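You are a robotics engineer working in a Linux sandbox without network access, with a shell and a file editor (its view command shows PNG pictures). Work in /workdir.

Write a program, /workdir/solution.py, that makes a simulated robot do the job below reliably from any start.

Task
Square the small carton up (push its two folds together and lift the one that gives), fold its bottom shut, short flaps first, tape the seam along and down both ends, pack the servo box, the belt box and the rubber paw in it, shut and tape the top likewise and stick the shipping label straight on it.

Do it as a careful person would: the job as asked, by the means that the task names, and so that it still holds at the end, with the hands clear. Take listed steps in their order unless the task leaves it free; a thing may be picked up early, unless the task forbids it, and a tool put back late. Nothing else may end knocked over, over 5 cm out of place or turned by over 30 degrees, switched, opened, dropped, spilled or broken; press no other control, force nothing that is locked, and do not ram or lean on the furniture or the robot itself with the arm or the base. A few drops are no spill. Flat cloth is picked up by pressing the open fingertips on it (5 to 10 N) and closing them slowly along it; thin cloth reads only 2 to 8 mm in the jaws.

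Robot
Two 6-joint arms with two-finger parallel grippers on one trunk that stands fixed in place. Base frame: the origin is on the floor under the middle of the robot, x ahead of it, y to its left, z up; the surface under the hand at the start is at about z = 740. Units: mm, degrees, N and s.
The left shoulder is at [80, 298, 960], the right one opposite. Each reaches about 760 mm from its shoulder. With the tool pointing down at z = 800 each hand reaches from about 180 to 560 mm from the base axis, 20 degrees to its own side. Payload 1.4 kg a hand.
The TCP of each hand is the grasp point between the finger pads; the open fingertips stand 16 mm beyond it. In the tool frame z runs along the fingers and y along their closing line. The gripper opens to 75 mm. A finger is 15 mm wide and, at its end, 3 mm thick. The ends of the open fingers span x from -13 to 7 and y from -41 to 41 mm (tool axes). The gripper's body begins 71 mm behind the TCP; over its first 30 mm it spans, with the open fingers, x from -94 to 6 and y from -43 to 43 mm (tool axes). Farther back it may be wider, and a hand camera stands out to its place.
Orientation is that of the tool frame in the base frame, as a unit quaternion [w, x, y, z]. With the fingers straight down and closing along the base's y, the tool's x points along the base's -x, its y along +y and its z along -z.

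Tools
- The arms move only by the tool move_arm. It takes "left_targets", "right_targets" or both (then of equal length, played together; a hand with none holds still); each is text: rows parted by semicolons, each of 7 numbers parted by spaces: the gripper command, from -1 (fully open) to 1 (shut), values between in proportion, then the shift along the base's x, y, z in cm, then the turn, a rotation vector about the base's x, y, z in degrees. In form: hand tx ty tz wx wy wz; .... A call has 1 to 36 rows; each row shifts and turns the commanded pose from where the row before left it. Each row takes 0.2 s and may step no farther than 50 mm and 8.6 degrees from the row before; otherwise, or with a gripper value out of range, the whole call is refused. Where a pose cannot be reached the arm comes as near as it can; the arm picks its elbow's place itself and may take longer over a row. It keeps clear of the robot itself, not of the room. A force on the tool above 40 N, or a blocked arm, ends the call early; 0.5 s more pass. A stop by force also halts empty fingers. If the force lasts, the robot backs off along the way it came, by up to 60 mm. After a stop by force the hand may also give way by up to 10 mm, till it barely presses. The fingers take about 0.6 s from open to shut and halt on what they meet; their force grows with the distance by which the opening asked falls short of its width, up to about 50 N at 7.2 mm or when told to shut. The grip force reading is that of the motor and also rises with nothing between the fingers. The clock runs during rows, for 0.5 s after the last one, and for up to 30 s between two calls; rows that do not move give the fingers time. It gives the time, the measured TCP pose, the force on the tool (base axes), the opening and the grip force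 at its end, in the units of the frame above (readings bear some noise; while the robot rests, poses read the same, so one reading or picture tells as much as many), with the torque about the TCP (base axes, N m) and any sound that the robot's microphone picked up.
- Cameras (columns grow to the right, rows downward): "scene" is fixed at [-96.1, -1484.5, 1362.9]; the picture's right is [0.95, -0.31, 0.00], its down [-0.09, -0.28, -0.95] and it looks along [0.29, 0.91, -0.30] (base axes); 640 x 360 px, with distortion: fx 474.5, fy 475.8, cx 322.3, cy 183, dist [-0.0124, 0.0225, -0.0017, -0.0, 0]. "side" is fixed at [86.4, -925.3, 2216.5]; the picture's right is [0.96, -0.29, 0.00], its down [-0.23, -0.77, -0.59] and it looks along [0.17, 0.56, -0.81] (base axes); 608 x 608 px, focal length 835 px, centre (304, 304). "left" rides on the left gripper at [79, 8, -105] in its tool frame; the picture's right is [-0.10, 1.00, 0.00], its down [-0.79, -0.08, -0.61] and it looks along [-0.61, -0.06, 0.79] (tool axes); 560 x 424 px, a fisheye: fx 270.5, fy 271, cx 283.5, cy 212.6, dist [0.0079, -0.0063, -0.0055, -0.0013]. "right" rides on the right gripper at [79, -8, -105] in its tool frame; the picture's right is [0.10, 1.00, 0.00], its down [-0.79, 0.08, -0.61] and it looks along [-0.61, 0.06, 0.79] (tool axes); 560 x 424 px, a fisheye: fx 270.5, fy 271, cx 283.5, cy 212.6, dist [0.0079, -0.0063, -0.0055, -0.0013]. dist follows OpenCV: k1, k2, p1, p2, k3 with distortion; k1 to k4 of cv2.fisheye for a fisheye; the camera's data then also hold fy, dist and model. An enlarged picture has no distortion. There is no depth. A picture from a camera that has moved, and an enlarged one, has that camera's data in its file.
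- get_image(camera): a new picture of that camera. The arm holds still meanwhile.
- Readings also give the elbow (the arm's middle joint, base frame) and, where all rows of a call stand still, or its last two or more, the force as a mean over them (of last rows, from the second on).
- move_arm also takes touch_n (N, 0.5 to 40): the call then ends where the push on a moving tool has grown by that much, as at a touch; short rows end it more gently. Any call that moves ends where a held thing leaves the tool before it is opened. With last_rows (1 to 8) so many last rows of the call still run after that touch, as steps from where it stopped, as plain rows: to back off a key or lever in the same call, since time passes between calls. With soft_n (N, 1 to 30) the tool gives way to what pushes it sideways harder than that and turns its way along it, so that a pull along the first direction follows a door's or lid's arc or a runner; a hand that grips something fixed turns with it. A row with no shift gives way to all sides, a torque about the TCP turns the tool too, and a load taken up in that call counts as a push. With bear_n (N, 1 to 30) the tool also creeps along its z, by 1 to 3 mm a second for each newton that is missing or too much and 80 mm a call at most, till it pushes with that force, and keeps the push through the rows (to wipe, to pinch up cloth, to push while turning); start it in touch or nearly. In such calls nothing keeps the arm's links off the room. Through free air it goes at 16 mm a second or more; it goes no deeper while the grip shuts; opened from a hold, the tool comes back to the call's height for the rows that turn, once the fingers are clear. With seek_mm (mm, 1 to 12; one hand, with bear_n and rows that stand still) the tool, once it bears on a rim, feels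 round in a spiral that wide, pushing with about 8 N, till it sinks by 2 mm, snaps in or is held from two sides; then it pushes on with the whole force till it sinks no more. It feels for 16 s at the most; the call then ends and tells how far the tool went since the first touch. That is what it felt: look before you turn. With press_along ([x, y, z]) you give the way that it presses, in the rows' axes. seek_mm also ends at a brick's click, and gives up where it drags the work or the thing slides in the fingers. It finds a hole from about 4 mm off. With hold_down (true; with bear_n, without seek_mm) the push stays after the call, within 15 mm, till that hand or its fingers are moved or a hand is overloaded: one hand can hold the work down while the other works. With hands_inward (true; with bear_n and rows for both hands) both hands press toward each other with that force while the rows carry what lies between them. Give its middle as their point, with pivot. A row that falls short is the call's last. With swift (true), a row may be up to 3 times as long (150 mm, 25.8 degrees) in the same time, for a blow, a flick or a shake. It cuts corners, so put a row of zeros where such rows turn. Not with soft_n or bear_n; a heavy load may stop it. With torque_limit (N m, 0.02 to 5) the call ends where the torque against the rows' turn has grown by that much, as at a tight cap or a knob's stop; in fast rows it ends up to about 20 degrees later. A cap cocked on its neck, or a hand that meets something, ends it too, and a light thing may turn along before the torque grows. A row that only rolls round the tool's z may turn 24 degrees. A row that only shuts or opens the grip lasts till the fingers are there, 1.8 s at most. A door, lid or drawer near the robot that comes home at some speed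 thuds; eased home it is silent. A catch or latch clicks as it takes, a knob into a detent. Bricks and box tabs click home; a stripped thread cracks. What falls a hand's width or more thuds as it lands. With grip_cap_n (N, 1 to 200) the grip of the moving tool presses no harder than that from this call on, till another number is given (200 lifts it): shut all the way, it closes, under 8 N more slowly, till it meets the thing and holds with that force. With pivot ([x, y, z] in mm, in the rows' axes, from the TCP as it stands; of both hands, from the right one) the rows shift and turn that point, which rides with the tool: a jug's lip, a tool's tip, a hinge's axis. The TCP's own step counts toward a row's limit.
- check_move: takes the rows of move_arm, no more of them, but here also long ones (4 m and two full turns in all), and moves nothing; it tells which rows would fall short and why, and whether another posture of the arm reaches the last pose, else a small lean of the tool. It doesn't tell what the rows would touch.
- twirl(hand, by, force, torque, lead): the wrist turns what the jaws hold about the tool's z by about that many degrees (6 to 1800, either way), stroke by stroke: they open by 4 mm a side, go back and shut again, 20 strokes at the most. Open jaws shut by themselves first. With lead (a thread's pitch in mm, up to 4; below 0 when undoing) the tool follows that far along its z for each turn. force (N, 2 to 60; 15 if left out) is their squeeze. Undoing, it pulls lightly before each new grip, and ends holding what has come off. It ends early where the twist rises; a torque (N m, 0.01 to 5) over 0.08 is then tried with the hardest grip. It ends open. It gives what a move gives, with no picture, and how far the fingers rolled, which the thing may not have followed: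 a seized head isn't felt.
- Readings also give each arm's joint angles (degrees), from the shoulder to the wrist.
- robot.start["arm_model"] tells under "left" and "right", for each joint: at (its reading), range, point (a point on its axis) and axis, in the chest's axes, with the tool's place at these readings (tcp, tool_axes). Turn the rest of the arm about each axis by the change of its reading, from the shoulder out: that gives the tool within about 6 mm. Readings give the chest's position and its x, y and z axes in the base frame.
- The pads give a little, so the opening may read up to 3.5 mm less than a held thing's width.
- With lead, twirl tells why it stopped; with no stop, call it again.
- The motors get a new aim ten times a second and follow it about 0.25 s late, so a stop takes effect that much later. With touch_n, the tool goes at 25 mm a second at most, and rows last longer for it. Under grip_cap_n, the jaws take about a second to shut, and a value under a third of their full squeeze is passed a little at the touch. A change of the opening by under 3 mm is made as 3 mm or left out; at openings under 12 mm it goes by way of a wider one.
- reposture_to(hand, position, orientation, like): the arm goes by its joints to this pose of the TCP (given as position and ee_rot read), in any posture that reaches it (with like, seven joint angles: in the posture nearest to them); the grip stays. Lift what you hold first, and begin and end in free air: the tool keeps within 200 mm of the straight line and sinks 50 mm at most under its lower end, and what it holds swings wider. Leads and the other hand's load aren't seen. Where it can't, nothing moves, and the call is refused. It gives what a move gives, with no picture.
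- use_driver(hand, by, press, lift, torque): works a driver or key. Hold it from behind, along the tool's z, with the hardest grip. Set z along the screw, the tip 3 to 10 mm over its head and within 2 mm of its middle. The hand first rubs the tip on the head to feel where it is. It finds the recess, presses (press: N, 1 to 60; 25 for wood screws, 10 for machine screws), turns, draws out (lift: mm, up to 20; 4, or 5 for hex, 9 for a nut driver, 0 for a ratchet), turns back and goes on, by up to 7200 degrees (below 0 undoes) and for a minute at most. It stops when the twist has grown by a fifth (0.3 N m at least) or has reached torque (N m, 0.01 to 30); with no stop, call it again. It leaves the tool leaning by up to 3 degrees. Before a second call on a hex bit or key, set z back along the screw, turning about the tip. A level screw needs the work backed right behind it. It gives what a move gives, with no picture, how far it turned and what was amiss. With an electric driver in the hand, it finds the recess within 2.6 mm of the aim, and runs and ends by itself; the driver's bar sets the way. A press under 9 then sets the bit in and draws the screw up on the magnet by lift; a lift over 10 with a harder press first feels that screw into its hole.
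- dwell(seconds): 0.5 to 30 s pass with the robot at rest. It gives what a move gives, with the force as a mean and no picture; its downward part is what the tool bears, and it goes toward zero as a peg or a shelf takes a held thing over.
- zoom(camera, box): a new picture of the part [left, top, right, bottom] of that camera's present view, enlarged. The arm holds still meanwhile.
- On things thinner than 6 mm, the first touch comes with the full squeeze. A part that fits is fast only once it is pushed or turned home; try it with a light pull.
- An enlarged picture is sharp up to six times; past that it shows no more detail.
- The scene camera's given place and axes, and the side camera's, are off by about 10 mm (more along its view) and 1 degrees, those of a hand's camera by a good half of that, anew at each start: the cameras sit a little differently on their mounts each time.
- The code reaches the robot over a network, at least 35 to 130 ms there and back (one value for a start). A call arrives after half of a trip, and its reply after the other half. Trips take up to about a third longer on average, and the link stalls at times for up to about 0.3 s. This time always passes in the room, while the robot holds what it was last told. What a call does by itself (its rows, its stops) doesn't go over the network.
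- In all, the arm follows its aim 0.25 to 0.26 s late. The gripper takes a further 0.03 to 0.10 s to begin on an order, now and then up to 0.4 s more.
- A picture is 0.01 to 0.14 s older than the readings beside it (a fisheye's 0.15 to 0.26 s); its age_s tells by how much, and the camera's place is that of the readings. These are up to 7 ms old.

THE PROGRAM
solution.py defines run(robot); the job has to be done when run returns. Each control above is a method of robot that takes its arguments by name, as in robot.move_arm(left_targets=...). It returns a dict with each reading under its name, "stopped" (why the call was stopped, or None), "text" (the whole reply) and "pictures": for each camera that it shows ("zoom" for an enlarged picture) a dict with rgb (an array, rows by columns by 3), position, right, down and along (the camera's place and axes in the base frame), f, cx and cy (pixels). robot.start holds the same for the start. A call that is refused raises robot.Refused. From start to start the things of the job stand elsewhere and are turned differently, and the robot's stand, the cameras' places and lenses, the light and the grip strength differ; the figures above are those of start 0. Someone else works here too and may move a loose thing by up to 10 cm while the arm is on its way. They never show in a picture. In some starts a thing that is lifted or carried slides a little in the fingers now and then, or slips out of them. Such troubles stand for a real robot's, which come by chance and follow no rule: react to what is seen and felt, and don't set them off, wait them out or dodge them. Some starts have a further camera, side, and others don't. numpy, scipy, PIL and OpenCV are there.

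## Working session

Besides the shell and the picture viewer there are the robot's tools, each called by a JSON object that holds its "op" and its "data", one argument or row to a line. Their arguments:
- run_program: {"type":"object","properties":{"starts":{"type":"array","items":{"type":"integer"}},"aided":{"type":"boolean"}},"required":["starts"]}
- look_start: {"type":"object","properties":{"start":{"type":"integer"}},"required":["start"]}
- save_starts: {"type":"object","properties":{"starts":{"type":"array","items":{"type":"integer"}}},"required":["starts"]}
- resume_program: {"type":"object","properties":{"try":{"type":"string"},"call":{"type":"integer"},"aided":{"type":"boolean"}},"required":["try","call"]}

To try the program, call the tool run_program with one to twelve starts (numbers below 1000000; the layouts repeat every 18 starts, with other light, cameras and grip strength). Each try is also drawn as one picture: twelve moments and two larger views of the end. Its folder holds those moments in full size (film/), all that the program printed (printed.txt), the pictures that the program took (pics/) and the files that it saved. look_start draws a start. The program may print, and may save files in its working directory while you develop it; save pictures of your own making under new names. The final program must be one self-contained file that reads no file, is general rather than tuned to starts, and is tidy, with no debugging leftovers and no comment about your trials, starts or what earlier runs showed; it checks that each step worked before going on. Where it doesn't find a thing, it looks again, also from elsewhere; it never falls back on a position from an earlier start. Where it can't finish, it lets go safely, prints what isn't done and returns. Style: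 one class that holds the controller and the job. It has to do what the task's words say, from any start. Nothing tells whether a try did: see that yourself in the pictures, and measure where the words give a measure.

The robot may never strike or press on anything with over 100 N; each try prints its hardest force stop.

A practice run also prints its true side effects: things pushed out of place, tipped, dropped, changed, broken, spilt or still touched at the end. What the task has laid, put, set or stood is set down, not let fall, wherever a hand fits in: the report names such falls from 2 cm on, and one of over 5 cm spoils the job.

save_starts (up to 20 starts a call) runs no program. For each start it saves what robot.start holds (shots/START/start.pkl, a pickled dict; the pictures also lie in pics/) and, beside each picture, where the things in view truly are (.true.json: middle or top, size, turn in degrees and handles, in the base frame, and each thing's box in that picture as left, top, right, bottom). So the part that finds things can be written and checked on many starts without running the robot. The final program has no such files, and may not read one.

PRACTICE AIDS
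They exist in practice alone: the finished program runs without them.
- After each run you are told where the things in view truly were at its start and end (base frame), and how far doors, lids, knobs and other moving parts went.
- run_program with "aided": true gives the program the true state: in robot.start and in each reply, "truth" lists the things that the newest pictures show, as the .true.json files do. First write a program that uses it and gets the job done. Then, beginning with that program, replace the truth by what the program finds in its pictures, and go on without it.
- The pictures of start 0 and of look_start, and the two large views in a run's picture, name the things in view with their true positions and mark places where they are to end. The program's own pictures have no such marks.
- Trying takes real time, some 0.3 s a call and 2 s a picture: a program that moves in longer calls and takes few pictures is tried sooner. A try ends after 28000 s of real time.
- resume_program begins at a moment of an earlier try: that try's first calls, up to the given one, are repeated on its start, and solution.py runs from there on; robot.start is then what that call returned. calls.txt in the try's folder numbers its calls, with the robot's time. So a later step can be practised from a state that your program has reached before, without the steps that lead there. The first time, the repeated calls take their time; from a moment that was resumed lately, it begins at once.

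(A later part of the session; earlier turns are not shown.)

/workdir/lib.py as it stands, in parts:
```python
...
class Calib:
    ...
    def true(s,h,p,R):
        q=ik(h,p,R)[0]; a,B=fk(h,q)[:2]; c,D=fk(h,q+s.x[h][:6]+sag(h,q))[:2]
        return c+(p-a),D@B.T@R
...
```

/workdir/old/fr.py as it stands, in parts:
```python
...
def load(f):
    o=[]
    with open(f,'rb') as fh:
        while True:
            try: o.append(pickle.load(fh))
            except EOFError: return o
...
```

```bash
cd /workdir; sed -n 270,515p lib.py
```

```text
        return [[(i,F[i][0][k]) for i,k in t] for t in T.values() if len({i for i,k in t})==len(t)]
    def solve(s,cams,T=None,table=True):
        T=T or s.tracks(cams); n=len(cams); hs=('left','right')
        ci=np.array([i for t in T for i,_ in t]); pi=np.array([k for k,t in enumerate(T) for _ in t]); UV=np.array([uv for t in T for _,uv in t])
        B=np.zeros((len(UV),3))
        for i,c in enumerate(cams): B[ci==i]=c.bearing(UV[ci==i])
        prior=1/np.r_[[1.5]*6,[4,4,6],[0.35]*3]**2; slack=1/np.r_[[0.6]*3,[np.radians(0.09)]*3]**2; m=len(T); noise=0.4
        for it,scale in enumerate([15]*3+[6]*3+[2.5]*3+[1.0]*9):
            R=np.array([c.R for c in cams]); p=np.array([c.p for c in cams])
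            if it%3==0 and it<12:
                d=np.einsum('nij,nj->ni',R[ci],B); Q=np.eye(3)-d[:,:,None]*d[:,None,:]
                A=np.zeros((m,3,3)); b=np.zeros((m,3)); np.add.at(A,pi,Q); np.add.at(b,pi,np.einsum('nij,nj->ni',Q,p[ci]))
                X=np.linalg.solve(A+1e-9*np.eye(3),b[...,None])[...,0]
                dist=np.linalg.norm(X[pi]-p[ci],axis=1); good=np.ones(m,bool)
                good[pi[(((X[pi]-p[ci])*d).sum(1)<0.95*dist)|(dist<120)|(dist>4000)]]=False
            dv=X[pi]-p[ci]; Y=np.einsum('ni,nij->nj',dv,R[ci]); r=cams[0].pix(Y)-cams[0].pix(B)
            Jy=np.stack([(cams[0].pix(Y+e*1e-3)-cams[0].pix(Y))/1e-3 for e in np.eye(3)],2)
            JX=np.einsum('nak,njk->naj',Jy,R[ci]); Jc=np.concatenate([-JX,np.cross(JX,dv[:,None,:])],2)
            w=good[pi]/(1+(r**2).sum(1)/scale**2)/max(noise,scale/3)**2
            U=np.zeros((n,6,6)); gc=np.zeros((n,6)); H=np.zeros((m,3,3)); gx=np.zeros((m,3))
            np.add.at(U,ci,np.einsum('n,nai,naj->nij',w,Jc,Jc)); np.add.at(gc,ci,np.einsum('n,nai,na->ni',w,Jc,r))
            np.add.at(H,pi,np.einsum('n,nai,naj->nij',w,JX,JX)); np.add.at(gx,pi,np.einsum('n,nai,na->ni',w,JX,r))
            H=H*(1+1e-4*np.eye(3))+1e-7*np.eye(3)
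            if table and it>=12:
                if it==12:
                    sure=good&(np.linalg.inv(H)[:,2,2]<1.5**2); lv=np.arange(728,752,0.25)
                    near=np.exp(-0.5*((X[sure,2][:,None]-lv)/1.5)**2).sum(0); level=lv[near.argmax()]; flat=sure&(np.abs(X[:,2]-level)<3); s.level=level,flat.sum()
                H[flat,2,2]+=0.25; gx[flat,2]+=0.25*(X[flat,2]-740)
            Hi=np.linalg.inv(H); W=np.zeros((n,6,m,3)); W[ci,:,pi,:]=np.einsum('n,nai,naj->nij',w,Jc,JX)
            WH=np.einsum('aikj,kjl->aikl',W,Hi).reshape(6*n,-1); W=W.reshape(6*n,-1)
            S=np.zeros((6*n+24,6*n+24)); g=np.zeros(6*n+24); S[:6*n,:6*n]=-WH@W.T; g[:6*n]=gc.ravel()-WH@gx.ravel()
            for i,c in enumerate(cams):
                S[6*i:6*i+6,6*i:6*i+6]+=U[i]; mp,mR=s.campose(c.h,*c.raw); _,Rt,P,A=fk(c.h,ik(c.h,*c.raw[:2])[0]); k=6*n+12*hs.index(c.h)
                J=np.zeros((6,6*n+24)); J[:,6*i:6*i+6]=np.eye(6)
                J[:,k:k+6]=-np.radians(np.vstack([np.cross(A,mp-P).T,A.T])); J[:3,k+6:k+9]=-Rt; J[3:,k+9:k+12]=-np.radians(Rt)
                S+=J.T@(slack[:,None]*J); g+=J.T@(slack*np.r_[c.p-mp,np.radians(rv(c.R@mR.T))])
            S[6*n:,6*n:]+=np.diag(np.tile(prior,2)); g[6*n:]+=np.tile(prior,2)*np.r_[s.x['left'],s.x['right']]
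            dc=-np.linalg.solve(S,g); X=X-np.einsum('kij,kj->ki',Hi,gx+(W.T@dc[:6*n]).reshape(-1,3))
            for i,c in enumerate(cams): c.p=c.p+dc[6*i:6*i+3]; c.R=Rot.from_rotvec(dc[6*i+3:6*i+6]).as_matrix()@c.R
            for k,h in enumerate(hs): s.x[h]=s.x[h]+dc[6*n+12*k:6*n+12*k+12]
        e=np.hypot(*r.T); s.X=X; s.sure=good&(Hi[:,2,2]<2); s.cov=np.linalg.inv(S)[6*n:,6*n:]
        s.count=np.bincount(ci[(e<1)&good[pi]],minlength=n)
        return T

CAL={0:{'left': [0.6,0.4,-0.9,1.2,2.55,-0.78,5.71,-0.04,-11.0,-0.31,0.05,0.11], 'right': [0.36,0.1,-0.7,0.45,0.27,1.67,0.71,4.0,-4.0,-0.41,-0.24,0.0]}}

KP=np.array([80,80,80,11.5,11.5,11.5])
def loaded(h,p,R,F,at=None,M=(0,0,0)):
    """command pose that makes the tool at (p,R) exert force F (N) at point `at`"""
    q=ik(h,p,R)[0]; a,B,P,A=fk(h,q); at=p if at is None else at
    tau=np.cross(A,at-P)@np.asarray(F,float)/1000+A@np.asarray(M,float)
    c,D=fk(h,q+np.degrees(tau/KP))[:2]
    return c+(p-a),D@B.T@R
class Tool:
    """a point of a hand, driven in a local frame with a force feed-forward"""
    def __init__(s,d,h,C,R,off,g): s.d=d; s.h=h; s.C=C; s.R=R; s.off=np.array(off,float); s.g=g; s.bias=np.zeros(3)
    def wp(s,x,y,z,F=(0,0,0),R=None,g=None):
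        R=s.R if R is None else R; P=s.C.p(x,y,z); s.aim=V(x,y,z)
        return (*loaded(s.h,P+s.C.d(*s.bias)-R@s.off,R,s.C.d(*F),P),s.g if g is None else g)
    def go(s,*a,F=(0,0,0),R=None,g=None,**kw): return s.d.path(**{s.h[0].upper():[s.wp(*a,F,R,g)]},**kw)
    def at(s): p,R=s.d.pose(s.h); return s.C.inv(p+R@s.off)
    def F(s): return s.C.R.T@np.array(s.d.last[s.h+'_wrist_force'])
    def servo(s,a,b,n,axes=(0,0,1),gain=0.8,say=False):
        for k in range(n):
            s.go(*(np.array(a,float)+(np.array(b,float)-a)*(k+1)/n),v=10); e=s.aim-s.at(); s.bias+=gain*e*np.array(axes)
            if say: print('     ',s.at(),s.bias)
def lowfinger(R): return V(0,-np.sign(R[2,1])*39,16)
def body(d):
    """frame of the standing carton from truth: x along x_c, origin on the table under its middle"""
    T=d.truth; P=lambda k: np.array(T[k]['centre'],float); t=T['small carton']
    if 'back wall' in T: c=(np.array(t['centre'])+P('back wall'))/2
    else: c=np.array(t['centre'])+Rz(t['yaw'])@V(0,76,0)
    return Frame((c[0]-2,c[1],740),t['yaw'])
Z=V(0,0,1)
def best(h,p,z,y,prefer=None):
    """tool frame with axis z and closing line near y, whichever way round suits the arm"""
    z=unit(z); y=unit(y-z*np.dot(y,z)); Rs=[np.column_stack([np.cross(k*y,z),k*y,z]) for k in (1,-1)]
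    if prefer is not None: return max(Rs,key=lambda R:R[:,0]@prefer)
    return max(Rs,key=lambda R:ik(h,p-16*R[:,2],R)[1])
def within(h,P,R,off=(0,0,16),F=(0,0,0),margin=4):
    for a in range(0,40,1):
        Q=lean(R,h,P,a); p=P-Q@np.array(off,float)
        if ik(h,p,Q)[1]>0:
            c=loaded(h,p,Q,F,P)
            if ik(h,*c)[1]>margin: return c
    raise RuntimeError(f'no lean reaches {h} {P} {ik(h,P-R@np.array(off,float),R)}')
class Follow:
    """tips follow points; what the soft arm lags behind is added to the next aim"""
    def __init__(s,d,off=(0,0,16),gain=0.7): s.d=d; s.off=np.array(off,float); s.bias={'left':np.zeros(3),'right':np.zeros(3)}; s.gain=gain; s.err={}
    def step(s,W,gain=None,v=12,**kw):
        s.d.path(**{h[0].upper():[(*within(h,P+s.bias[h],R,s.off,F),None)] for h,(P,R,F) in W.items()},v=v,**kw)
        for h,(P,R,F) in W.items():
            p,Q=s.d.pose(h); s.err[h]=P-p-Q@s.off; b=s.bias[h]+(s.gain if gain is None else gain)*s.err[h]; s.bias[h]=b*min(1,30/(np.linalg.norm(b)+1e-9))
    def say(s): print('     ',*[f"{h[0]} err{s.err[h]} bias{s.bias[h]} F{np.round(s.d.last[h+'_wrist_force']).astype(int)}" for h in s.err])
def mid(d,plan):
    """middle of the standing carton from truth"""
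    if 'DRY' in globals() or not d.last['text']: return plan
    T=d.truth; t=T['small carton']; a=T['left wall']['now']; o=np.array(t['centre'])+Rz(t['yaw'])@V(76*cosd(a),76*sind(a),0)
    return Frame((o[0]-2,o[1],740),t['yaw']+(a-90)/2)
def fold(d,B,long,angles,look=None,tag='',zh=169,back=(),hold=0):
    U={'left':B.d(0,-1,0),'right':B.d(0,1,0)} if long else {'left':B.d(1,0,0),'right':B.d(-1,0,0)}
    half,zh,M,r=(76,zh+4,0.4,56) if long else (111,zh,0.3,48)
    side=B.d(1,0,0) if long else B.d(0,1,0)
    def wp(h,a,r=r,n=2):
        beta={'left':35,'right':-10} if long else {h:np.interp(a,[0,100],[15,6]) for h in U}
        u=U[h]; N=cosd(a)*u-sind(a)*Z; P=B.p(0,0,zh)-half*u+r*(sind(a)*u+cosd(a)*Z)-n*N-(0 if long else 42-beta[h]*1.3)*side
        out=np.interp(a,[0,80,120,150,175],[8,16,11,2,-7]) if not long else np.interp(a,[0,80],[0,12] if h=='left' else [20,42])
        R=best(h,P,-Z+np.tan(np.radians(out))*u+np.tan(np.radians(beta[h]))*side,u,-side if h=='left' or not long else side*SR)
        return P,R,N*M*1000/r*np.interp(a,[0,13,50,90,120,160],[0,0.9,1,0.85,0.65,0.7])
    up=lambda h,z: (*within(h,wp(h,angles[0])[0]+z*Z,wp(h,angles[0])[1]),1)
    d.jpath(L=[up('left',45)],R=[up('right',45)]); f=Follow(d,gain=0.5)
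    for a in angles:
        f.step({h:wp(h,a) for h in U})
        if look and a>=(15 if long else 140): look(f'{tag}{a}'); f.say()
    if hold: d.wait(hold)
    for a in back:
        f.bias={h:f.bias[h]*0.5 for h in U}; f.step({h:(*wp(h,a,n=12)[:2],0*Z) for h in U},gain=0)
    d.path(**{h[0].upper():[within(h,wp(h,back[-1])[0]+z*Z-U[h]*o,wp(h,back[-1])[1]) for z,o in ((25,15),(45,45))] for h in U},v=15)
SR=-1

RO=V(143,-45,29); COM=V(15,-5,26); GW=5.0
class Gun:
    def __init__(s,d,tau=15,x=-70,flip=1):
        s.d=d; s.GP=V(x,-15,20); s.Rg=frame(V(sind(tau),0,-cosd(tau)),V(1 if flip else -1,0,0)); s.bias=np.zeros(3); s.rb=np.zeros(3)
    def Q(s,t,lam): return rot(np.cross(Z,t),lam)@np.column_stack([-Z,-t,np.cross(Z,t)])
    def wp(s,P,Q,F=(0,0,0),w=1):
        s.aim=(P,Q); Q=fromrv(s.rb)@Q; P=P+s.bias; W=V(0,0,GW*w)
        return (*loaded('right',P+Q@(s.GP-RO),Q@s.Rg,np.array(F)+W,P,np.cross(Q@(COM-RO),W)/1000),1)
    def now(s): p,R=s.d.pose('right'); Q=R@s.Rg.T; return p+Q@(RO-s.GP),Q
    def learn(s,gain=0.7,axes=np.eye(3)):
        P,Q=s.now(); s.err=s.aim[0]-P; s.er=rv(s.aim[1]@Q.T); s.bias=s.bias+gain*axes@s.err; s.rb=s.rb+gain*s.er
def extra(d):
    for l in d.last['text'].split('\n'):
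        if l and not l.startswith(('left_','right_','time','chest')): print('      >',l[:200])
class Eye:
    def __init__(s,d): s.d=d; s.S=Cam(d.pic('scene')); s.T=Cam(d.pic('side')); s.seen=set(d.truth)
    def __call__(s,n,at,w=70,cam='scene',say=True):
        d=s.d; u=(s.S if cam=='scene' else s.T).proj(at)[0]; k=0.56 if cam=='scene' else 1; d.zoom(cam,[u[0]-w,u[1]-w*k,u[0]+w,u[1]+w*k],n)
        if say: d.angles(n)
        for k,t in d.truth.items():
            if k not in s.seen and 'flap' not in k and 'wall' not in k: s.seen.add(k); print('   new',t)

def view(h,c,at,fix=None):
    """tool pose that puts the hand camera at c, looking at `at`"""
    sg=1 if h=='left' else -1; a=unit((-0.61,-0.06*sg,0.79)); Ct=frame(a,V(0,1,0)); out=[]
    for r in range(0,360,10):
        Cw=rot(at-c,r)@frame(at-c,np.cross(at-c,V(0.01,0,1))); R=Cw@Ct.T; p=c-R@V(79,8*sg,-105); q,m=ik(h,p,R)
        out.append((min(m,30)+(fix(p,R) if fix else -20*R[2,2]),p,R))
    return max(out,key=lambda o:o[0])[1:]

def vblock(B,h,tilt=32,swing=0):
    sg=1 if h=='left' else -1
    R=B.R@Rx(swing)@frame(V(sg*sind(tilt),0,-cosd(tilt)),V(0,-1,0)); return R,V(0,-37.5*np.sign(R[:,1]@B.d(sg,0,0)),16)
def tipover(d,B,look,shift=150,N=5):
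    G={h:vblock(B,h,32,{'left':10,'right':35}[h]) for h in ('left','right')}; bias={h:np.zeros(3) for h in G}; aim={}
    def wp(h,th,back=0,gap=0,up=0,N=0):
        sg=1 if h=='left' else -1; R,off=G[h]; P=aim[h]=B.p(-sg*(113.5+gap),77-back,up)+B.R@Rx(-th)@V(0,-134,157)
        return (*loaded(h,P+bias[h]-R@off,R,B.d(sg*N,0,0.7*(N>0)),P),-1)
    def go(*a,gain=0.5,v=12,**k):
        d.path(L=[wp('left',*a,**k)],R=[wp('right',*a,**k)],v=v); o=''
        for h in G:
            p,R=d.pose(h); e=aim[h]-p-R@G[h][1]; o+=f" {np.round(B.R.T@e).astype(int)} F{np.round(B.R.T@d.last[h+'_wrist_force']).astype(int)}"
            if k.get('N'): e-=B.d(1,0,0)*(e@B.d(1,0,0))
            bias[h]+=gain*e
        print('   ',a,o,d.last.get('heard') or '')
    d.jpath(L=[wp('left',0,gap=20,up=50)],R=[wp('right',0,gap=20,up=50)])
    go(0,gap=15,gain=0.7); go(0,gap=6); go(0,N=N,v=5); look('f0')
    go(10,N=N); go(10,shift/2,N=N); go(10,shift,N=N); look('f1')
    for th in (25,40,55,70,82,90):
        go(th,shift,N=N,up=-3 if th<80 else 0)
        if th in (40,70): look(f'f{th}')
    go(90,shift,gap=15,gain=0); d.path(**{h[0].upper():[within(h,d.cmd[h][0]+d.cmd[h][1]@V(0,0,16)+V(0,0,50)+B.d(-12 if h=='left' else 12,0,0),d.cmd[h][1])] for h in G},v=20); look('f90')
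def standup(d,c,phi,foot,W,look,e=32):
    pp=V(111,-106,-22)
    def pose(c,phi,th,back=0,up=0,e=e):
        B=Rz(phi)@Rx(-th); c=V(c[0],c[1],740+foot*sind(th)+78.5*cosd(th)+up); R=B@frame(V(0,cosd(e),-sind(e)),V(0,-cosd(90-e),-sind(90-e)))
        return c+B@pp-back*R[:,2],R
    p,R=pose(c,phi,0,45)
    d.jpath(R=[(p+V(0,0,100),R,0)]); d.go('right',p,R); d.settle('right',p,R,1); off=d.cmd['right'][0]-p
    def go(*W,**kw): d.path(R=[(w[0]+off,w[1]) for w in W],**kw)
    go(pose(c,phi,0),v=12,w=5); d.grip('right',1,tag='grip'); look('r0'); m=V(W.o[0]-10,W.o[1]-15)
    go(pose(c,phi-5,15,0,10),pose((c+m)/2,(phi-135)/2+5,45,0,22),pose(m,-110,70,0,22),pose(m,-132,90,0,22),v=12,w=5); look('r1')
    go(pose(m,-132,90,0,2),v=5); d.grip('right',0.6); go(pose(m,-132,90,0,2,-15),w=6); look('r2'); d.grip('right',1,tag='grip')
    go(pose(m,-132,90,0,16,-15),pose(W.o,-88,90,0,16,-15),pose(W.o,-44,90,0,16,-15),v=15,w=5); go(pose(W.o,-44,90,0,2,-15),v=5); d.grip('right',0.2); go(pose(W.o,-44,90,50,2,-15),v=15); look('r3')
def mid2(d,plan):
    if 'DRY' in globals(): return plan
    T=d.truth; t=T['small carton']; a=180-T['back wall']['now']; o=np.array(t['centre'])+Rz(t['yaw'])@V(76*cosd(a),-76*sind(a),0)
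    return Frame((o[0]-2,o[1],740),t['yaw']-(a-90)/2)
def pack(d,B,name,x,y,a,b,off,w,look):
    t=d.truth[name]; T=Ry(a)@frame(-Z,V(1,0,0)); op=lambda w: 1-w/37.5
    I=max([Frame((t['centre'][0]-2,t['centre'][1],740),t['yaw']+k) for k in (range(0,360,30) if 'paw' in name else (0,180))],key=lambda I:ik('left',I.p(0,0,32),I.R@T)[1])
    R=I.R@T; p=I.p(off,0,32); d.jpath(L=[(*within('left',V(*p[:2],970),R,(0,0,0)),op(w+22)),(p+V(0,0,90),R)]); d.pic('left',name[:4]+'0'); d.go('left',p+V(0,0,45)); d.settle('left',p+V(0,0,45),R,1); d.by('left',V(0,0,-45),v=15); d.settle('left',p,R,1)
    d.wait(0.5); f0=np.array(d.last['left_mean force']); d.grip('left',1,grip_cap_n=20,tag='grip'); hz=d.pose('left')[0][2]-748; d.by('left',V(0,0,120)); d.wait(0.5); print('  load',np.array(d.last['left_mean force'])-f0,d.last['left_width'],hz)
    R=B.R@Rx(b)@T; W=lambda z,k: within('left',B.p(x+off,y*k,z),B.R@Rx(b*k)@T,(0,0,0))
    d.jpath(L=[within('left',V(*p[:2],970),I.R@T,(0,0,0)),W(225,0.3)]); d.path(L=[W(160,0.4),W(110,0.7)],v=25); d.settle('left',*W(110,0.7),1); e=d.cmd['left'][0]-W(110,0.7)[0]; look(name[:4]+'1')
    for z in (70,hz+9):
        d.path(L=[(W(z,1)[0]+e,W(z,1)[1])],v=12); print('   ',B.inv(d.pose('left')[0]),B.R.T@d.last['left_wrist_force'])
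    d.settle('left',*W(hz+8,1),1); look(name[:4]+'2'); d.grip('left',op(w+12),grip_cap_n=200)
    d.path(L=[W(110,1),W(160,0.4),W(222,0.3)],v=25); look(name[:4]+'3'); print(name,B.inv(np.array(d.truth[name]['centre'])-V(2,0,0)),d.truth[name]['yaw'],d.truth[name]['tilt'])
def spread(d,B,zh):
    U={'left':B.d(0,-1,0),'right':B.d(0,1,0)}; side=B.d(1,0,0)
    def wp(h,a,F,up=0):
        u=U[h]; N=cosd(a)*u-sind(a)*Z; P=B.p(0,0,zh+4+up)-76*u+56*(sind(a)*u+cosd(a)*Z)+5*N
        R=best(h,P,-Z+np.tan(np.radians(0 if h=='left' else 18))*u+np.tan(np.radians({'left':35,'right':-10}[h]))*side,u,-side)
        return P,R,-N*F
    up=lambda h,a: (*within(h,*wp(h,a,0,45)[:2]),1)
    d.jpath(L=[up('left',22)],R=[up('right',22)]); f=Follow(d,gain=0.5)
    for a,F in ((22,0),(5,0),(-10,5),(-20,7),(-28,7)): f.step({h:wp(h,a,F) for h in U})
    f.step({h:wp(h,8,0) for h in U},gain=0); d.path(L=[up('left',8)],R=[up('right',8)],v=15)
def tape(d,B,H,G,look):
    g=Gun(d,x=-42); R=G.R@g.Rg
    RL=best('left',B.p(-60,0,H+55),B.d(0.7,0,-1),B.d(0,1,0),B.d(-1,0,0))
    d.jpath(R=[(G.p(*g.GP+V(-10,0,150)),R,-0.6)],L=[(*within('left',B.p(-40,0,H+80),RL),-1)]); d.go('right',G.p(*g.GP+V(-10,0,45))); d.go('right',G.p(*g.GP),v=10); d.settle('right',G.p(*g.GP),R,1)
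    d.grip('right',1,tag='grip')
    d.path(R=[g.wp(G.p(*RO+V(0,0,z)),G.R,w=w) for z,w in ((5,1),(130,1))],v=15)
    f=Follow(d,gain=0.4)
    for z,N,gg in ((47,0,-1),(30,6,-1),(15,10,-0.6),(5,13,0),(1,15,0.2)):
        d.g['left']=gg; f.step({'left':(B.p(-40,0,H+z),RL,-N*Z)})
    look('t0',B.p(0,0,H)); B=mid2(d,B); t=B.d(-1,0,0)
    d.jpath(R=[g.wp(B.p(170,-130,H+60),g.Q(t,0)),g.wp(B.p(150,0,H-25),g.Q(t,0))],v=30,w=5); d.pic('right','g3')
    def go(x,z,lam,F=0,a=0,v=10,gain=0.5,drag=0):
        z+=H-175; n=B.d(cosd(a),0,sind(a)); d.path(R=[g.wp(B.p(x,0,z),g.Q(t,lam),-F*n+drag*B.d(-sind(a),0,cosd(a)))],v=v,w=4); g.learn(gain,np.eye(3)-np.outer(n,n)*(F>0))
        print(f'  {x:.0f} {z:.0f} {lam} F{F}',np.round(B.inv(g.now()[0])).astype(int),d.last.get('heard') or '')
    go(145,145,-5,gain=0.7); go(135,145,-5); go(130,145,-5,gain=0.3); b0=g.bias.copy()
    for F in (3,5,6,7):
        go(120,145,-5,F,v=5)
        if d.last.get('heard'): break
    go(118,158,-5,F+1,v=5,drag=2); go(118,167,-5,F+1,v=5,drag=2); go(118,170,-5,2,v=5,gain=0); g.bias=b0.copy(); go(114,187,-5,v=5,gain=0,drag=1); go(96,187,-5,v=5,gain=0.3,a=90,drag=1)
    go(94,182,-5,9,90,v=5,drag=1); go(75,182,-5,9,90,v=5,drag=2); look('t1',B.p(113,0,H-25),40); d.pic('left','g4l')
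    R2=best('left',B.p(-60,55,H+55),B.d(0.45,-0.8,-1),B.d(0,1,0),B.d(-1,0,0))
    d.path(L=[within('left',B.p(-45,0,H+20),RL),(*within('left',B.p(-60,55,H+25),R2),1)],v=15); f.bias['left']*=0
    for z,N in ((10,0),(1,8),(1,14)): f.step({'left':(B.p(-60,55,H+z),R2,-N*Z)})
    for x,lam in ((50,8),(22,20),(-8,32),(-40,42),(-70,50),(-90,52),(-100,52)): go(x,182,lam,9,90,v=8,drag=2)
    g.bias=b0.copy(); go(-104,186,52,v=5,gain=0); go(-130,186,52,v=5,gain=0.3,a=90,drag=1); go(-132,160,52,v=5,a=180,drag=1,gain=0.3); go(-128,158,52,v=5,a=180,drag=1,gain=0.3)
    for F in (3,5,6,7):
        go(-122,157,52,F,180,v=5,drag=1)
        if d.last.get('heard'): break
    go(-122,142,52,F+1,180,v=5,drag=2); go(-122,122,52,F+1,180,v=5,drag=2); look('t3',B.p(-90,0,H),55)
    for lam in (47,42,37,32,27,22):
        go(-122,122,lam,3,180,v=5)
        if 'snap' in str(d.last.get('heard')): break
    go(-150,130,lam); go(-160,220,lam)
    d.path(L=[within('left',B.p(-60,65,H+25),R2),within('left',B.p(-60,120,H+65),R2)],v=15)
    d.jpath(R=[g.wp(B.p(100,-150,H+85),g.Q(t,0))],v=30,w=5)
    d.jpath(R=[g.wp(G.p(*RO+V(0,0,130)),G.R)],v=30,w=5); d.path(R=[g.wp(G.p(*RO+V(0,0,25)),G.R)],v=15); g.learn(0.8); d.path(R=[g.wp(G.p(*RO+V(0,0,4)),G.R),g.wp(G.p(*RO),G.R,w=0)],v=5)
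    d.grip('right',-1); d.by('right',V(-30,0,120)); look('t6',B.p(0,0,H),70)
```

```bash
cd /workdir/old; ls; for f in e_square.py e_stand.py e_pack.py e_label1.py e_label2.py e_turn.py e_fold.py e_tape.py; do echo "### $f"; cat $f; done
```

```text
cal.py
cal0.pk
dry.py
e.py
e_fold.py
e_gun.py
e_hold.py
e_label1.py
e_label2.py
e_pack.py
e_short.py
e_square.py
e_stand.py
e_tape.py
e_turn.py
fitk.py
fr.py
kp.py
mk.py
ov.py
sfm.py
st1.py
st2.py
st3.py
st4.py
t.py
### e_square.py
def run(robot):
    d=Dev(robot)
    t=d.truth['small carton']; C=Frame((t['centre'][0]-2,t['centre'][1],740),t['yaw'])
    S=Cam(robot.start['pictures']['scene'])
    def look(n,at,w=80):
        u=S.proj(at)[0]; d.zoom('scene',[u[0]-w,u[1]-w*0.56,u[0]+w,u[1]+w*0.56],n); d.angles(n); tips()
    def tips(): print('   tips',L.at(),R.at(),'F',L.F(),R.F())
    l=frame(C.d(0,sind(28),-cosd(28)),C.d(-1,0,0)); r=frame(C.d(-sind(30),0,-cosd(30)),C.d(0,-1,0))
    L=Tool(d,'left',C,l,(0,0,16),1); R=Tool(d,'right',C,r,lowfinger(r),-1)
    R.go(275,-100,150)
    d.path(L=[L.wp(10,-145,100),L.wp(10,-145,20)],R=[R.wp(275,-100,100),R.wp(275,-100,20)])
    d.path(L=[L.wp(10,-145,0,(0,0,-4))],R=[R.wp(275,-100,0,(0,0,-4))],v=10); at=C.p(70,-50,80); z=L.at()[2]
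    L.go(10,-145,z+8); R.go(275,-100,0)
    L.servo((10,-145,z+6),(10,-112,z+5),7)
    L.go(10,-112,z+3,F=(0,1,-8),v=4)
    def arc(a,b,f=4):
        W=[]
        for th in np.linspace(a,b,int(abs(b-a)/4)+2):
            W.append(R.wp(108+150*cosd(th),-95,150*sind(th)-3,(-f*max(0,1-th/60)-0.5*sind(th),0,cosd(th))))
        d.path(R=W,v=12)
    d.path(R=[R.wp(258,-100,2,(-4,0,0))],v=4); arc(2,11); look('a0',at)
    if d.truth['left wall']['now']<5: return
    arc(11,40); look('a2',at); arc(40,10,2); look('a3',at)
    arc(10,90); look('a4',at); arc(90,40,0); look('a5',at)
    arc(40,115,2); look('a6',at); arc(115,70,0); look('a7',at); d.wait(10); look('a8',at)
### e_stand.py
def run(robot):
    d=Dev(robot)
    t=d.truth['small carton']; C=Frame((t['centre'][0]-2,t['centre'][1],740),t['yaw'])
    def look(n,w=120):
        d.zoom('scene',[330-w,165-w*0.56,330+w,165+w*0.56],n); d.angles(n); d.brief(('right',))
    l=d.pose('left')[1]; r=d.pose('right')[1]
    d.path(L=[(tipto(C.p(10,-112,45),l),l),(tipto(C.p(10,-135,70),l),l),(tipto(C.p(-30,-155,235),l),l)],R=[(C.p(60,-45,230),r),(C.p(150,-45,230),r),(V(330,-380,930),DOWN)],v=25); d.sync('left'); d.sync('right')
    def pusher(F,x,z):
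        R=frame(F.d(sind(35),0,-cosd(35)),F.d(0,-1,0)); return tipto(F.p(x,-95,z),R),R,1
    W=[pusher(C,-135,200),pusher(C,-130,60),pusher(C,-128,14),pusher(C,-116,14)]; d.path(L=W); W=[]; F=C; yaw=t['yaw']
    for k in range(8):
        F=Frame(F.p(np.radians(4)*88**2/95,0,0),yaw:=yaw+4); W.append(pusher(F,-116,14))
    d.path(L=W,v=12); d.path(L=[pusher(F,-140,25),pusher(F,-160,200),(V(330,200,950),DOWN)]); print('plan',F.o,yaw); look('p')
    e=32; pp=V(111,-104,-5)
    def pose(c,phi,th,back=0,up=0):
        B=Rz(phi)@Rx(-th); c=V(c[0],c[1],740+121*sind(th)+78.5*cosd(th)+up); R=B@frame(V(0,cosd(e),-sind(e)),V(0,-1,0))
        return c+B@pp-back*R[:,2],R
    t=d.truth['small carton']; c=V(t['centre'][0]-2,t['centre'][1]); phi=t['yaw']
    if phi<-80: c=F.o[:2]; phi=yaw
    pp[0]+=70*cosd(max(60,d.truth['left wall']['now']))
    p,R=pose(c,phi,0,45)
    d.path(R=[(p+V(0,0,100),R,0),(p,R,0)]); d.settle('right',p,R,1)
    off=d.cmd['right'][0]-p
    def go(*W,**kw): d.path(R=[(w[0]+off,w[1]) for w in W],**kw)
    go(pose(c,phi,0),v=12,w=5); d.grip('right',1,tag='grip'); look('a0')
    go(pose(c,phi-5,15,0,8),v=10,w=4); look('a1')
    go(pose((400,-80),-85,45,0,20),v=10,w=4); look('a2')
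    go(pose((380,-80),-110,70,0,20),v=10,w=4); look('a3')
    go(pose((380,-80),-135,90,0,20),v=10,w=4); look('a4')
    d.wait(1); f0=np.array(d.last['right_mean force']); print(d.last['right_moment'])
    go(pose((380,-80),-135,90),v=5); look('a6'); d.wait(1); print(f0,d.last['right_mean force'])
### e_pack.py
def run(robot):
    d=Dev(robot); look=Eye(d); lk=lambda n: look(n,V(400,-70,880),90,'side'); B=mid2(d,Frame((402,-80,740),-133))
    p,R=d.cmd['right']; d.go('right',p-50*R[:,2],v=15); d.jpath(R=[(V(330,-420,930),DOWN)])
    pack(d,B,'belt box',3,34,-15,12,19,40,lk); B=mid2(d,B)
    pack(d,B,'servo box',22,-26,-15,0,0,44,lk); B=mid2(d,B)
    pack(d,B,'rubber paw',-38,-26,20,0,0,44,lk); B=mid2(d,B)
    d.jpath(L=[(V(330,250,950),DOWN)])
    def pose(c,phi,up=0):
        F=Frame((*c[:2],740),phi); R=F.R@frame(V(0,sind(15),-cosd(15)),V(0,-1,0)); return F.p(111,-22,158+up),R
    phi=np.degrees(np.arctan2(B.R[1,0],B.R[0,0])); print(B.o,phi)
    d.jpath(R=[(*pose(B.o,phi,50),0.2)]); d.settle('right',*pose(B.o,phi,50),1); d.by('right',V(0,0,-50),v=15); d.settle('right',*pose(B.o,phi),1); d.grip('right',1,tag='grip'); e=d.cmd['right'][0]-pose(B.o,phi)[0]
    W=V(415,-62); d.path(R=[(w[0]+e,w[1]) for w in (pose(B.o,phi,4),pose(W,-88,4),pose(W,-38,4),pose(W,-38))],v=12,w=4,tag='yaw'); d.grip('right',0.2); d.by('right',V(0,0,45)); lk('y')
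    B=mid2(d,Frame((*W,740),-40)); print(B.o); ls=lambda n: look(n,V(415,-60,830),100)
    fold(d,B,False,[-22,0,15,30,45,60,75,90,105,120,135,150,162,172],ls,'s',zh=98,back=(150,130,110,85,60),hold=2); ls('sx')
    B=mid2(d,B)
    fold(d,B,True,[-22,0,15,30,45,60,75,85],None,'l',zh=98,back=(65,45),hold=3); ls('lx')
### e_label1.py
def run(robot):
    d=Dev(robot); look=Eye(d); B=mid2(d,Frame((407,-68,740),-41))
    d.jpath(R=[(*view('right',V(470,-230,1000),V(700,-200,800)),1)],L=[(*view('left',V(300,60,930),B.p(-113,0,70)),-1)]); d.pic('right','a0'); d.pic('left','a1')
    t=d.truth['shipping label']; F=Frame((t['centre'][0]-2,t['centre'][1],740),t['yaw']+90)
    def hand(F,x,y,z,th): R=F.R@frame(V(cosd(th),0,-sind(th)),V(0,1,0)); return tipto(F.p(x,y,z),R),R
    d.jpath(L=[(*hand(F,-110,0,170,35),0.2),hand(F,-85,0,75,30)]); d.settle('left',*hand(F,-85,0,75,30),2); d.pic('left','a2')
    d.by('left',F.d(42,0,0),v=10); d.settle('left',*hand(F,-43,0,75,30),1); d.pic('left','a3'); look('a4',F.p(-30,0,75),35,say=False)
    d.grip('left',1,tag='grip'); d.pic('left','a5'); say=lambda: print(d.truth['shipping label'],d.last.get('heard'))
    d.by('left',F.d(-10,0,15),v=5,tag='up'); look('a6',F.p(-30,0,75),35,say=False); say()
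    d.by('left',F.d(-40,0,30),v=8,tag='up'); look('a7',F.p(-30,0,95),45,say=False); say()
    d.by('left',F.d(-40,0,50),v=15,tag='up'); look('a8',F.p(-60,0,135),45,say=False); say(); d.pic('left','a9')
    d.jpath(L=[hand(B,-50,0,200,30)],R=[(*view('right',B.p(80,-200,200),B.p(0,0,150)),1)],v=25); look('b0',B.p(0,0,170),60,say=False); say(); d.pic('left','b1'); d.pic('right','b2')
### e_label2.py
def run(robot):
    d=Dev(robot); look=Eye(d); B=mid2(d,Frame((435,-27,740),-58)); H=102; y=-34
    def hand(x,z,th=30): R=B.R@frame(V(cosd(th),0,-sind(th)),V(0,1,0)); return B.p(x,y,H+z),R,0*Z
    def lk(n):
        look(n,B.p(0,y,H+10),42,say=False); t=d.truth['shipping label']; print(n,B.inv(np.array(t['centre'])-V(2,0,0)),t['yaw'],t['tilt'],t['foot_top_z'],d.last.get('heard'),d.last['left_wrist_force'])
    RR=best('right',B.p(0,y,H),B.d(-0.45,0.15,-1),B.d(0,1,0),B.d(-1,0,0)); print(RR[:,0]@B.R,B.R[:2,0])
    d.path(R=[(V(450,-330,1000),d.cmd['right'][1])]); d.jpath(R=[(*within('right',B.p(90,y-20,H+70),RR),1)]); f=Follow(d,gain=0.7)
    for x,z in ((-17,95),(-17,80),(-17,70)): f.step({'left':hand(x,z)})
    lk('c0')
    for a in (36,28,18,10,4): f.step({'left':hand(57-99.5*cosd(a),99.5*sind(a),min(30,20+a/2))},v=8,gain=0.4); lk(f'c{40-a}')
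    for x,z,N in ((15,25,0),(10,8,0),(10,0,6)): f.step({'right':(B.p(x,y,H+z),RR,-N*Z)},gain=0.4*(N==0))
    lk('d0'); d.grip('left',0.7); lk('d1'); d.by('left',B.d(-20,0,5),v=5); lk('d2'); d.by('left',B.d(-30,0,25),v=10); lk('d3'); d.by('left',B.d(-30,0,90))
    d.jpath(L=[(V(330,250,950),DOWN,-1)])
    for P in ((-52,0),(52,0),(52,26),(-52,26),(-52,-26),(52,-26)):
        f.step({'right':(B.p(P[0],y+P[1],H),RR,-6*Z)},gain=0,v=15); print(B.inv(d.tip('right')),d.last.get('heard'))
    f.step({'right':(B.p(60,y-40,H+60),RR,0*Z)},gain=0); lk('e0'); d.jpath(R=[(*view('right',B.p(30,-100,H+150),B.p(0,y,H)),-1)]); d.pic('right','e1'); d.angles()
### e_turn.py
def run(robot):
    d=Dev(robot); look=Eye(d); lk=lambda n: look(n,V(415,-60,850),110); B=mid(d,Frame((406,-68,740),-42)); G=Frame((400,-502,740),8); g=Gun(d,x=-42)
    G1=Frame(G.p(*g.GP)-Rz(18)@g.GP,18)
    d.jpath(R=[g.wp(G1.p(*RO+V(0,0,130)),G1.R)],v=30,w=5); d.path(R=[g.wp(G1.p(*RO+V(0,0,25)),G1.R)],v=15); g.learn(0.8); d.path(R=[g.wp(G1.p(*RO+V(0,0,4)),G1.R),g.wp(G1.p(*RO),G1.R,w=0)],v=5)
    d.grip('right',-1); d.by('right',V(-30,0,120)); lk('a0')
    tipover(d,B,lk)
    d.jpath(L=[(V(330,250,950),DOWN)])
    t=d.truth['small carton']; c=V(t['centre'][0]-2,t['centre'][1])
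    if not d.last['text']: c=B.p(0,77-150+125,0)[:2]; t={'yaw':-42,'centre':[0,0,892]}
    if abs(t['centre'][2]-892)<6: standup(d,c,t['yaw'],52,Frame((410,-60,740),-44),lk)
### e_fold.py
def run(robot):
    d=Dev(robot); look=Eye(d); lk=lambda n: look(n,V(415,-60,900),110)
    def hold(B,up=0):
        R=B.R@frame(V(0,sind(35),-cosd(35)),V(0,-1,0)); return B.p(-111,-25,226+up),R,None
    B=Frame((385,0,740),-90); d.path(L=[hold(B,12)],v=15,w=4)
    B1=Frame((400,-70,740),-50); d.path(L=[hold(B1,12),hold(B1,0)],v=15,w=4); d.grip('left',-0.3); d.path(L=[within("left",hold(B1,50)[0],hold(B1,50)[1],(0,0,0))]); lk('a0')
    B1=Frame((420,-55,740),-40)
    B=mid(d,B1); print(B.o); fold(d,B,False,[-22,0,15,30,45,60,75,90,105,120,135,150,162,172],None,'s',back=(150,130,110,85,60),hold=2); lk('sx')
    B=mid(d,B1)
    fold(d,B,True,[-22,0,15,30,45,60,75,85],None,'l',back=(65,45),hold=3); lk('lx')
### e_tape.py
def run(robot):
    d=Dev(robot); look=Eye(d); B1=Frame((406,-68,740),-42); B=mid(d,B1); G=Frame((400,-502,740),8); g=Gun(d,x=-42); H=175; Rg0=g.Rg
    G1=Frame(G.p(*g.GP)-Rz(18)@g.GP,18); R=G1.R@g.Rg
    RL=best('left',B.p(-60,0,230),B.d(0.7,0,-1),B.d(0,1,0),B.d(-1,0,0))
    def inhand(n,use=True):
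        d.pic('right',n); d.pic('scene')
        if not d.last['text']: return
        p,R=d.pose('right'); Q=R@Rg0.T; t=d.truth['red tape gun']; c=Q.T@(np.array(t['centre'])-p)+g.GP; h=Q.T@(np.array(t['handles'][0])-p)+g.GP; a=np.degrees(np.arctan2((c-h)[2],(c-h)[0])); print(n,c,h,a)
        if use: g.Rg=Ry(a)@Rg0
    d.jpath(R=[(G1.p(*g.GP+V(-10,0,150)),R,-0.6)],L=[(*within('left',B.p(-40,0,255),RL),-1)]); d.pic('right','g0'); d.go('right',G1.p(*g.GP+V(-10,0,45))); d.go('right',G1.p(*g.GP),v=10); d.settle('right',G1.p(*g.GP),R,1)
    d.grip('right',1,tag='grip'); inhand('g1',0)
    d.path(R=[g.wp(G1.p(*RO+V(0,0,z)),G1.R,w=w) for z,w in ((5,1),(130,1))],v=15); inhand('g2',0)
    f=Follow(d,gain=0.4)
    for z,N,gg in ((222,0,-1),(205,6,-1),(190,10,-0.6),(180,13,0),(176,15,0.2)):
        d.g['left']=gg; f.step({'left':(B.p(-40,0,z),RL,-N*Z)})
    look('a2',B.p(0,0,170)); B=mid(d,B1); t=B.d(-1,0,0)
    d.jpath(R=[g.wp(B.p(170,-130,200),g.Q(t,0)),g.wp(B.p(150,0,150),g.Q(t,0))],v=30,w=5); inhand('g3')
    def go(x,z,lam,F=0,a=0,v=10,gain=0.5,drag=0):
        n=B.d(cosd(a),0,sind(a)); d.path(R=[g.wp(B.p(x,0,z),g.Q(t,lam),-F*n+drag*B.d(-sind(a),0,cosd(a)))],v=v,w=4); g.learn(gain,np.eye(3)-np.outer(n,n)*(F>0))
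        print(f'  {x:.0f} {z:.0f} {lam} F{F}',np.round(B.inv(g.now()[0])).astype(int),np.round(B.R.T@d.last['right_wrist_force']).astype(int),np.round(B.R.T@g.bias).astype(int),d.last.get('heard') or '')
    go(145,145,-5,gain=0.7); go(135,145,-5); go(130,145,-5,gain=0.3); b0=g.bias.copy()
    for F in (3,5,6,7):
        go(120,145,-5,F,v=5)
        if d.last.get('heard'): break
    go(118,158,-5,F+1,v=5,drag=2); go(118,167,-5,F+1,v=5,drag=2); go(118,170,-5,2,v=5,gain=0); g.bias=b0.copy(); go(114,187,-5,v=5,gain=0,drag=1); go(96,187,-5,v=5,gain=0.3,a=90,drag=1)
    go(94,182,-5,9,90,v=5,drag=1); go(75,182,-5,9,90,v=5,drag=2); look('b1',B.p(113,0,150),40); inhand('g4',0); d.pic('left','g4l')
    R2=best('left',B.p(-60,55,230),B.d(0.45,-0.8,-1),B.d(0,1,0),B.d(-1,0,0))
    d.path(L=[within('left',B.p(-45,0,195),RL),(*within('left',B.p(-60,55,200),R2),1)],v=15); f.bias['left']*=0
    for z,N in ((185,0),(176,8),(176,14)): f.step({'left':(B.p(-60,55,z),R2,-N*Z)})
    for x,lam in ((50,8),(22,20),(-8,32),(-40,42),(-70,50),(-90,52),(-100,52)): go(x,182,lam,9,90,v=8,drag=2)
    look('b2',B.p(0,0,170),70); inhand('g5',0)
    g.bias=b0.copy(); go(-104,186,52,v=5,gain=0); go(-130,186,52,v=5,gain=0.3,a=90,drag=1); go(-132,160,52,v=5,a=180,drag=1,gain=0.3); go(-128,158,52,v=5,a=180,drag=1,gain=0.3)
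    for F in (3,5,6,7):
        go(-122,157,52,F,180,v=5,drag=1)
        if d.last.get('heard'): break
    go(-122,142,52,F+1,180,v=5,drag=2); go(-122,122,52,F+1,180,v=5,drag=2); look('b3',B.p(-90,0,170),55)
    for lam in (47,42,37,32,27,22):
        go(-122,122,lam,3,180,v=5)
        if 'snap' in str(d.last.get('heard')): break
    look('b4',B.p(-90,0,170),55); go(-150,130,lam); go(-160,220,lam)
    d.path(L=[within('left',B.p(-60,65,200),R2),within('left',B.p(-60,120,240),R2)],v=15)
    d.jpath(R=[g.wp(B.p(100,-150,260),g.Q(t,0))],v=30,w=5)
    d.jpath(L=[(*view('left',V(330,200,1060),B.p(-113,0,150)),-1)]); d.pic('left','b5'); look('b6',B.p(0,0,170),70)
```

```bash
cd /workdir; cat top.py; ls v | head -30; python3 - <<'E'
import json,glob
for s in range(18):
    T={}
    for f in sorted(glob.glob(f'/workdir/shots/{s}/pics/*.true.json')):
        d=json.load(open(f)); 
        for t in (d if isinstance(d,list) else d['things']): T[t['name']]=t
    if s==0: print(list(T))
    o=f'{s:2d}'
    for k in ('small carton','red tape gun','belt box','servo box','rubber paw','shipping label'):
        if k in T: o+=f" {k.split()[0][:4]} {T[k]['centre'][0]},{T[k]['centre'][1]},{T[k].get('yaw')}"
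    print(o)
E
```

```text
exec(open('geo.py').read())
import glob
out=[];k=0.27
for S in range(18):
    st=pickle.load(open(f'shots/{S}/start.pkl','rb')); P=st['pictures']; c=Cam(P.get('side') or P['scene'])
    im=c.ortho((850,550,742),(0,-1/k,0),(-1/k,0,0),int(1300*k),int(750*k))[:,:,::-1].copy(); px=lambda p:(int((550-p[1])*k),int((850-p[0])*k))
    T={}
    for f in glob.glob(f'shots/{S}/pics/*.true.json'):
        for t in json.load(open(f))['things']: T[t['name']]=t
    for n,t in T.items():
        if 'size' in t and 'centre' in t:
            a,b=t['size'][0]/2,t['size'][1]/2; box=(-110,260,-121,121) if n=='small carton' else (-a,a,-b,b); F=Frame(t['centre'],t['yaw'])
            cv2.polylines(im,[np.array([px(F.p(box[i],box[j],0)) for i,j in((0,2),(1,2),(1,3),(0,3))])],True,(255,0,255),1)
    cv2.rectangle(im,px((600,0)),px((300,-300)),(0,255,0),1); cv2.putText(im,str(S),(3,16),0,0.6,(0,255,255),2); out.append(im)
    f=lambda n:('%d,%d/%d'%(*T[n]['centre'][:2],T[n]['yaw']) if n in T else '-')
    print(S,'side' in P,*[f(n) for n in('small carton','order board','label feeder','red tape gun','carton leaflet')],[n for n in T if 'carton' not in n and n not in('order board','label feeder','red tape gun','servo box','belt box','rubber paw','shipping label')])
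out+=[out[0]*0]*2
cv2.imwrite('v/a.png',np.vstack([np.hstack(out[i:i+4]) for i in range(0,20,4)]))
a.png
b.png
mask_left.png
mask_right.png
['small carton', 'servo box', 'small carton inside', 'belt box', 'rubber paw', 'shipping label', 'order board', 'small carton left bottom flap', 'small carton front bottom flap', 'small carton left wall', 'small carton back bottom flap', 'label feeder', 'small carton right bottom flap', 'small carton back wall', 'small carton left top flap', 'small carton front top flap']
 0 smal 419.0,-71.0,-84.0 belt 294.0,255.0,109.0 serv 389.0,236.0,114.0 rubb 350.0,333.0,-69.0 ship 541.0,209.0,-98.0
 1 smal 496.0,-90.0,-97.0 belt 330.0,193.0,75.0 serv 398.0,124.0,80.0 rubb 419.0,226.0,-103.0 ship 556.0,227.0,-91.0
 2 smal 511.0,-93.0,-179.0 belt 352.0,130.0,145.0 serv 440.0,171.0,150.0 rubb 352.0,226.0,-33.0 ship 552.0,205.0,-90.0
 3 smal 519.0,-22.0,-100.0 belt 438.0,167.0,169.0 serv 502.0,239.0,174.0 rubb 399.0,254.0,-9.0 ship 602.0,256.0,-90.0
 4 smal 509.0,44.0,-93.0 belt 352.0,305.0,89.0 serv 435.0,254.0,94.0 rubb 431.0,358.0,-89.0 ship 585.0,303.0,-91.0
 5 belt 422.0,265.0,-92.0 serv 340.0,317.0,-87.0 rubb 342.0,213.0,90.0 ship 536.0,204.0,-105.0
 6 smal 481.0,-59.0,-98.0 belt 343.0,290.0,64.0 serv 397.0,209.0,69.0 rubb 437.0,305.0,-114.0 ship 577.0,179.0,-95.0
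 7 smal 489.0,-31.0,-83.0 belt 475.0,258.0,-96.0 serv 396.0,315.0,-91.0 rubb 391.0,212.0,86.0 ship 657.0,262.0,-120.0
 8 belt 395.0,345.0,73.0 serv 461.0,274.0,78.0 rubb 486.0,375.0,-105.0 ship 642.0,326.0,-92.0
 9 smal 492.0,29.0,-93.0 belt 450.0,377.0,-11.0 serv 386.0,305.0,-6.0 rubb 489.0,290.0,171.0 ship 634.0,329.0,-93.0
10 smal 418.0,-88.0,-109.0 belt 332.0,118.0,-178.0 serv 379.0,203.0,-173.0 rubb 275.0,194.0,4.0 ship 532.0,199.0,-113.0
11 belt 328.0,183.0,93.0 serv 414.0,138.0,98.0 rubb 403.0,242.0,-85.0 ship 560.0,187.0,-85.0
12 belt 503.0,267.0,-97.0 serv 426.0,325.0,-92.0 rubb 419.0,222.0,85.0 ship 645.0,190.0,-92.0
13 smal 450.0,-66.0,-80.0 belt 338.0,256.0,73.0 serv 404.0,185.0,78.0 rubb 429.0,286.0,-105.0 ship 559.0,215.0,-64.0
14 smal 509.0,-70.0,-68.0 belt 464.0,225.0,-88.0 serv 378.0,270.0,-83.0 rubb 388.0,167.0,94.0 ship 567.0,206.0,-92.0
15 smal 447.0,-85.0,-97.0 belt 460.0,244.0,-91.0 serv 377.0,294.0,-86.0 rubb 381.0,190.0,91.0 ship 586.0,211.0,-72.0
16 smal 433.0,27.0,-89.0 belt 340.0,402.0,2.0 serv 294.0,316.0,7.0 rubb 397.0,326.0,-176.0 ship 507.0,308.0,-87.0
17 smal 496.0,32.0,-106.0 belt 369.0,372.0,82.0 serv 446.0,312.0,87.0 rubb 454.0,416.0,-96.0 ship 601.0,333.0,-114.0
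```

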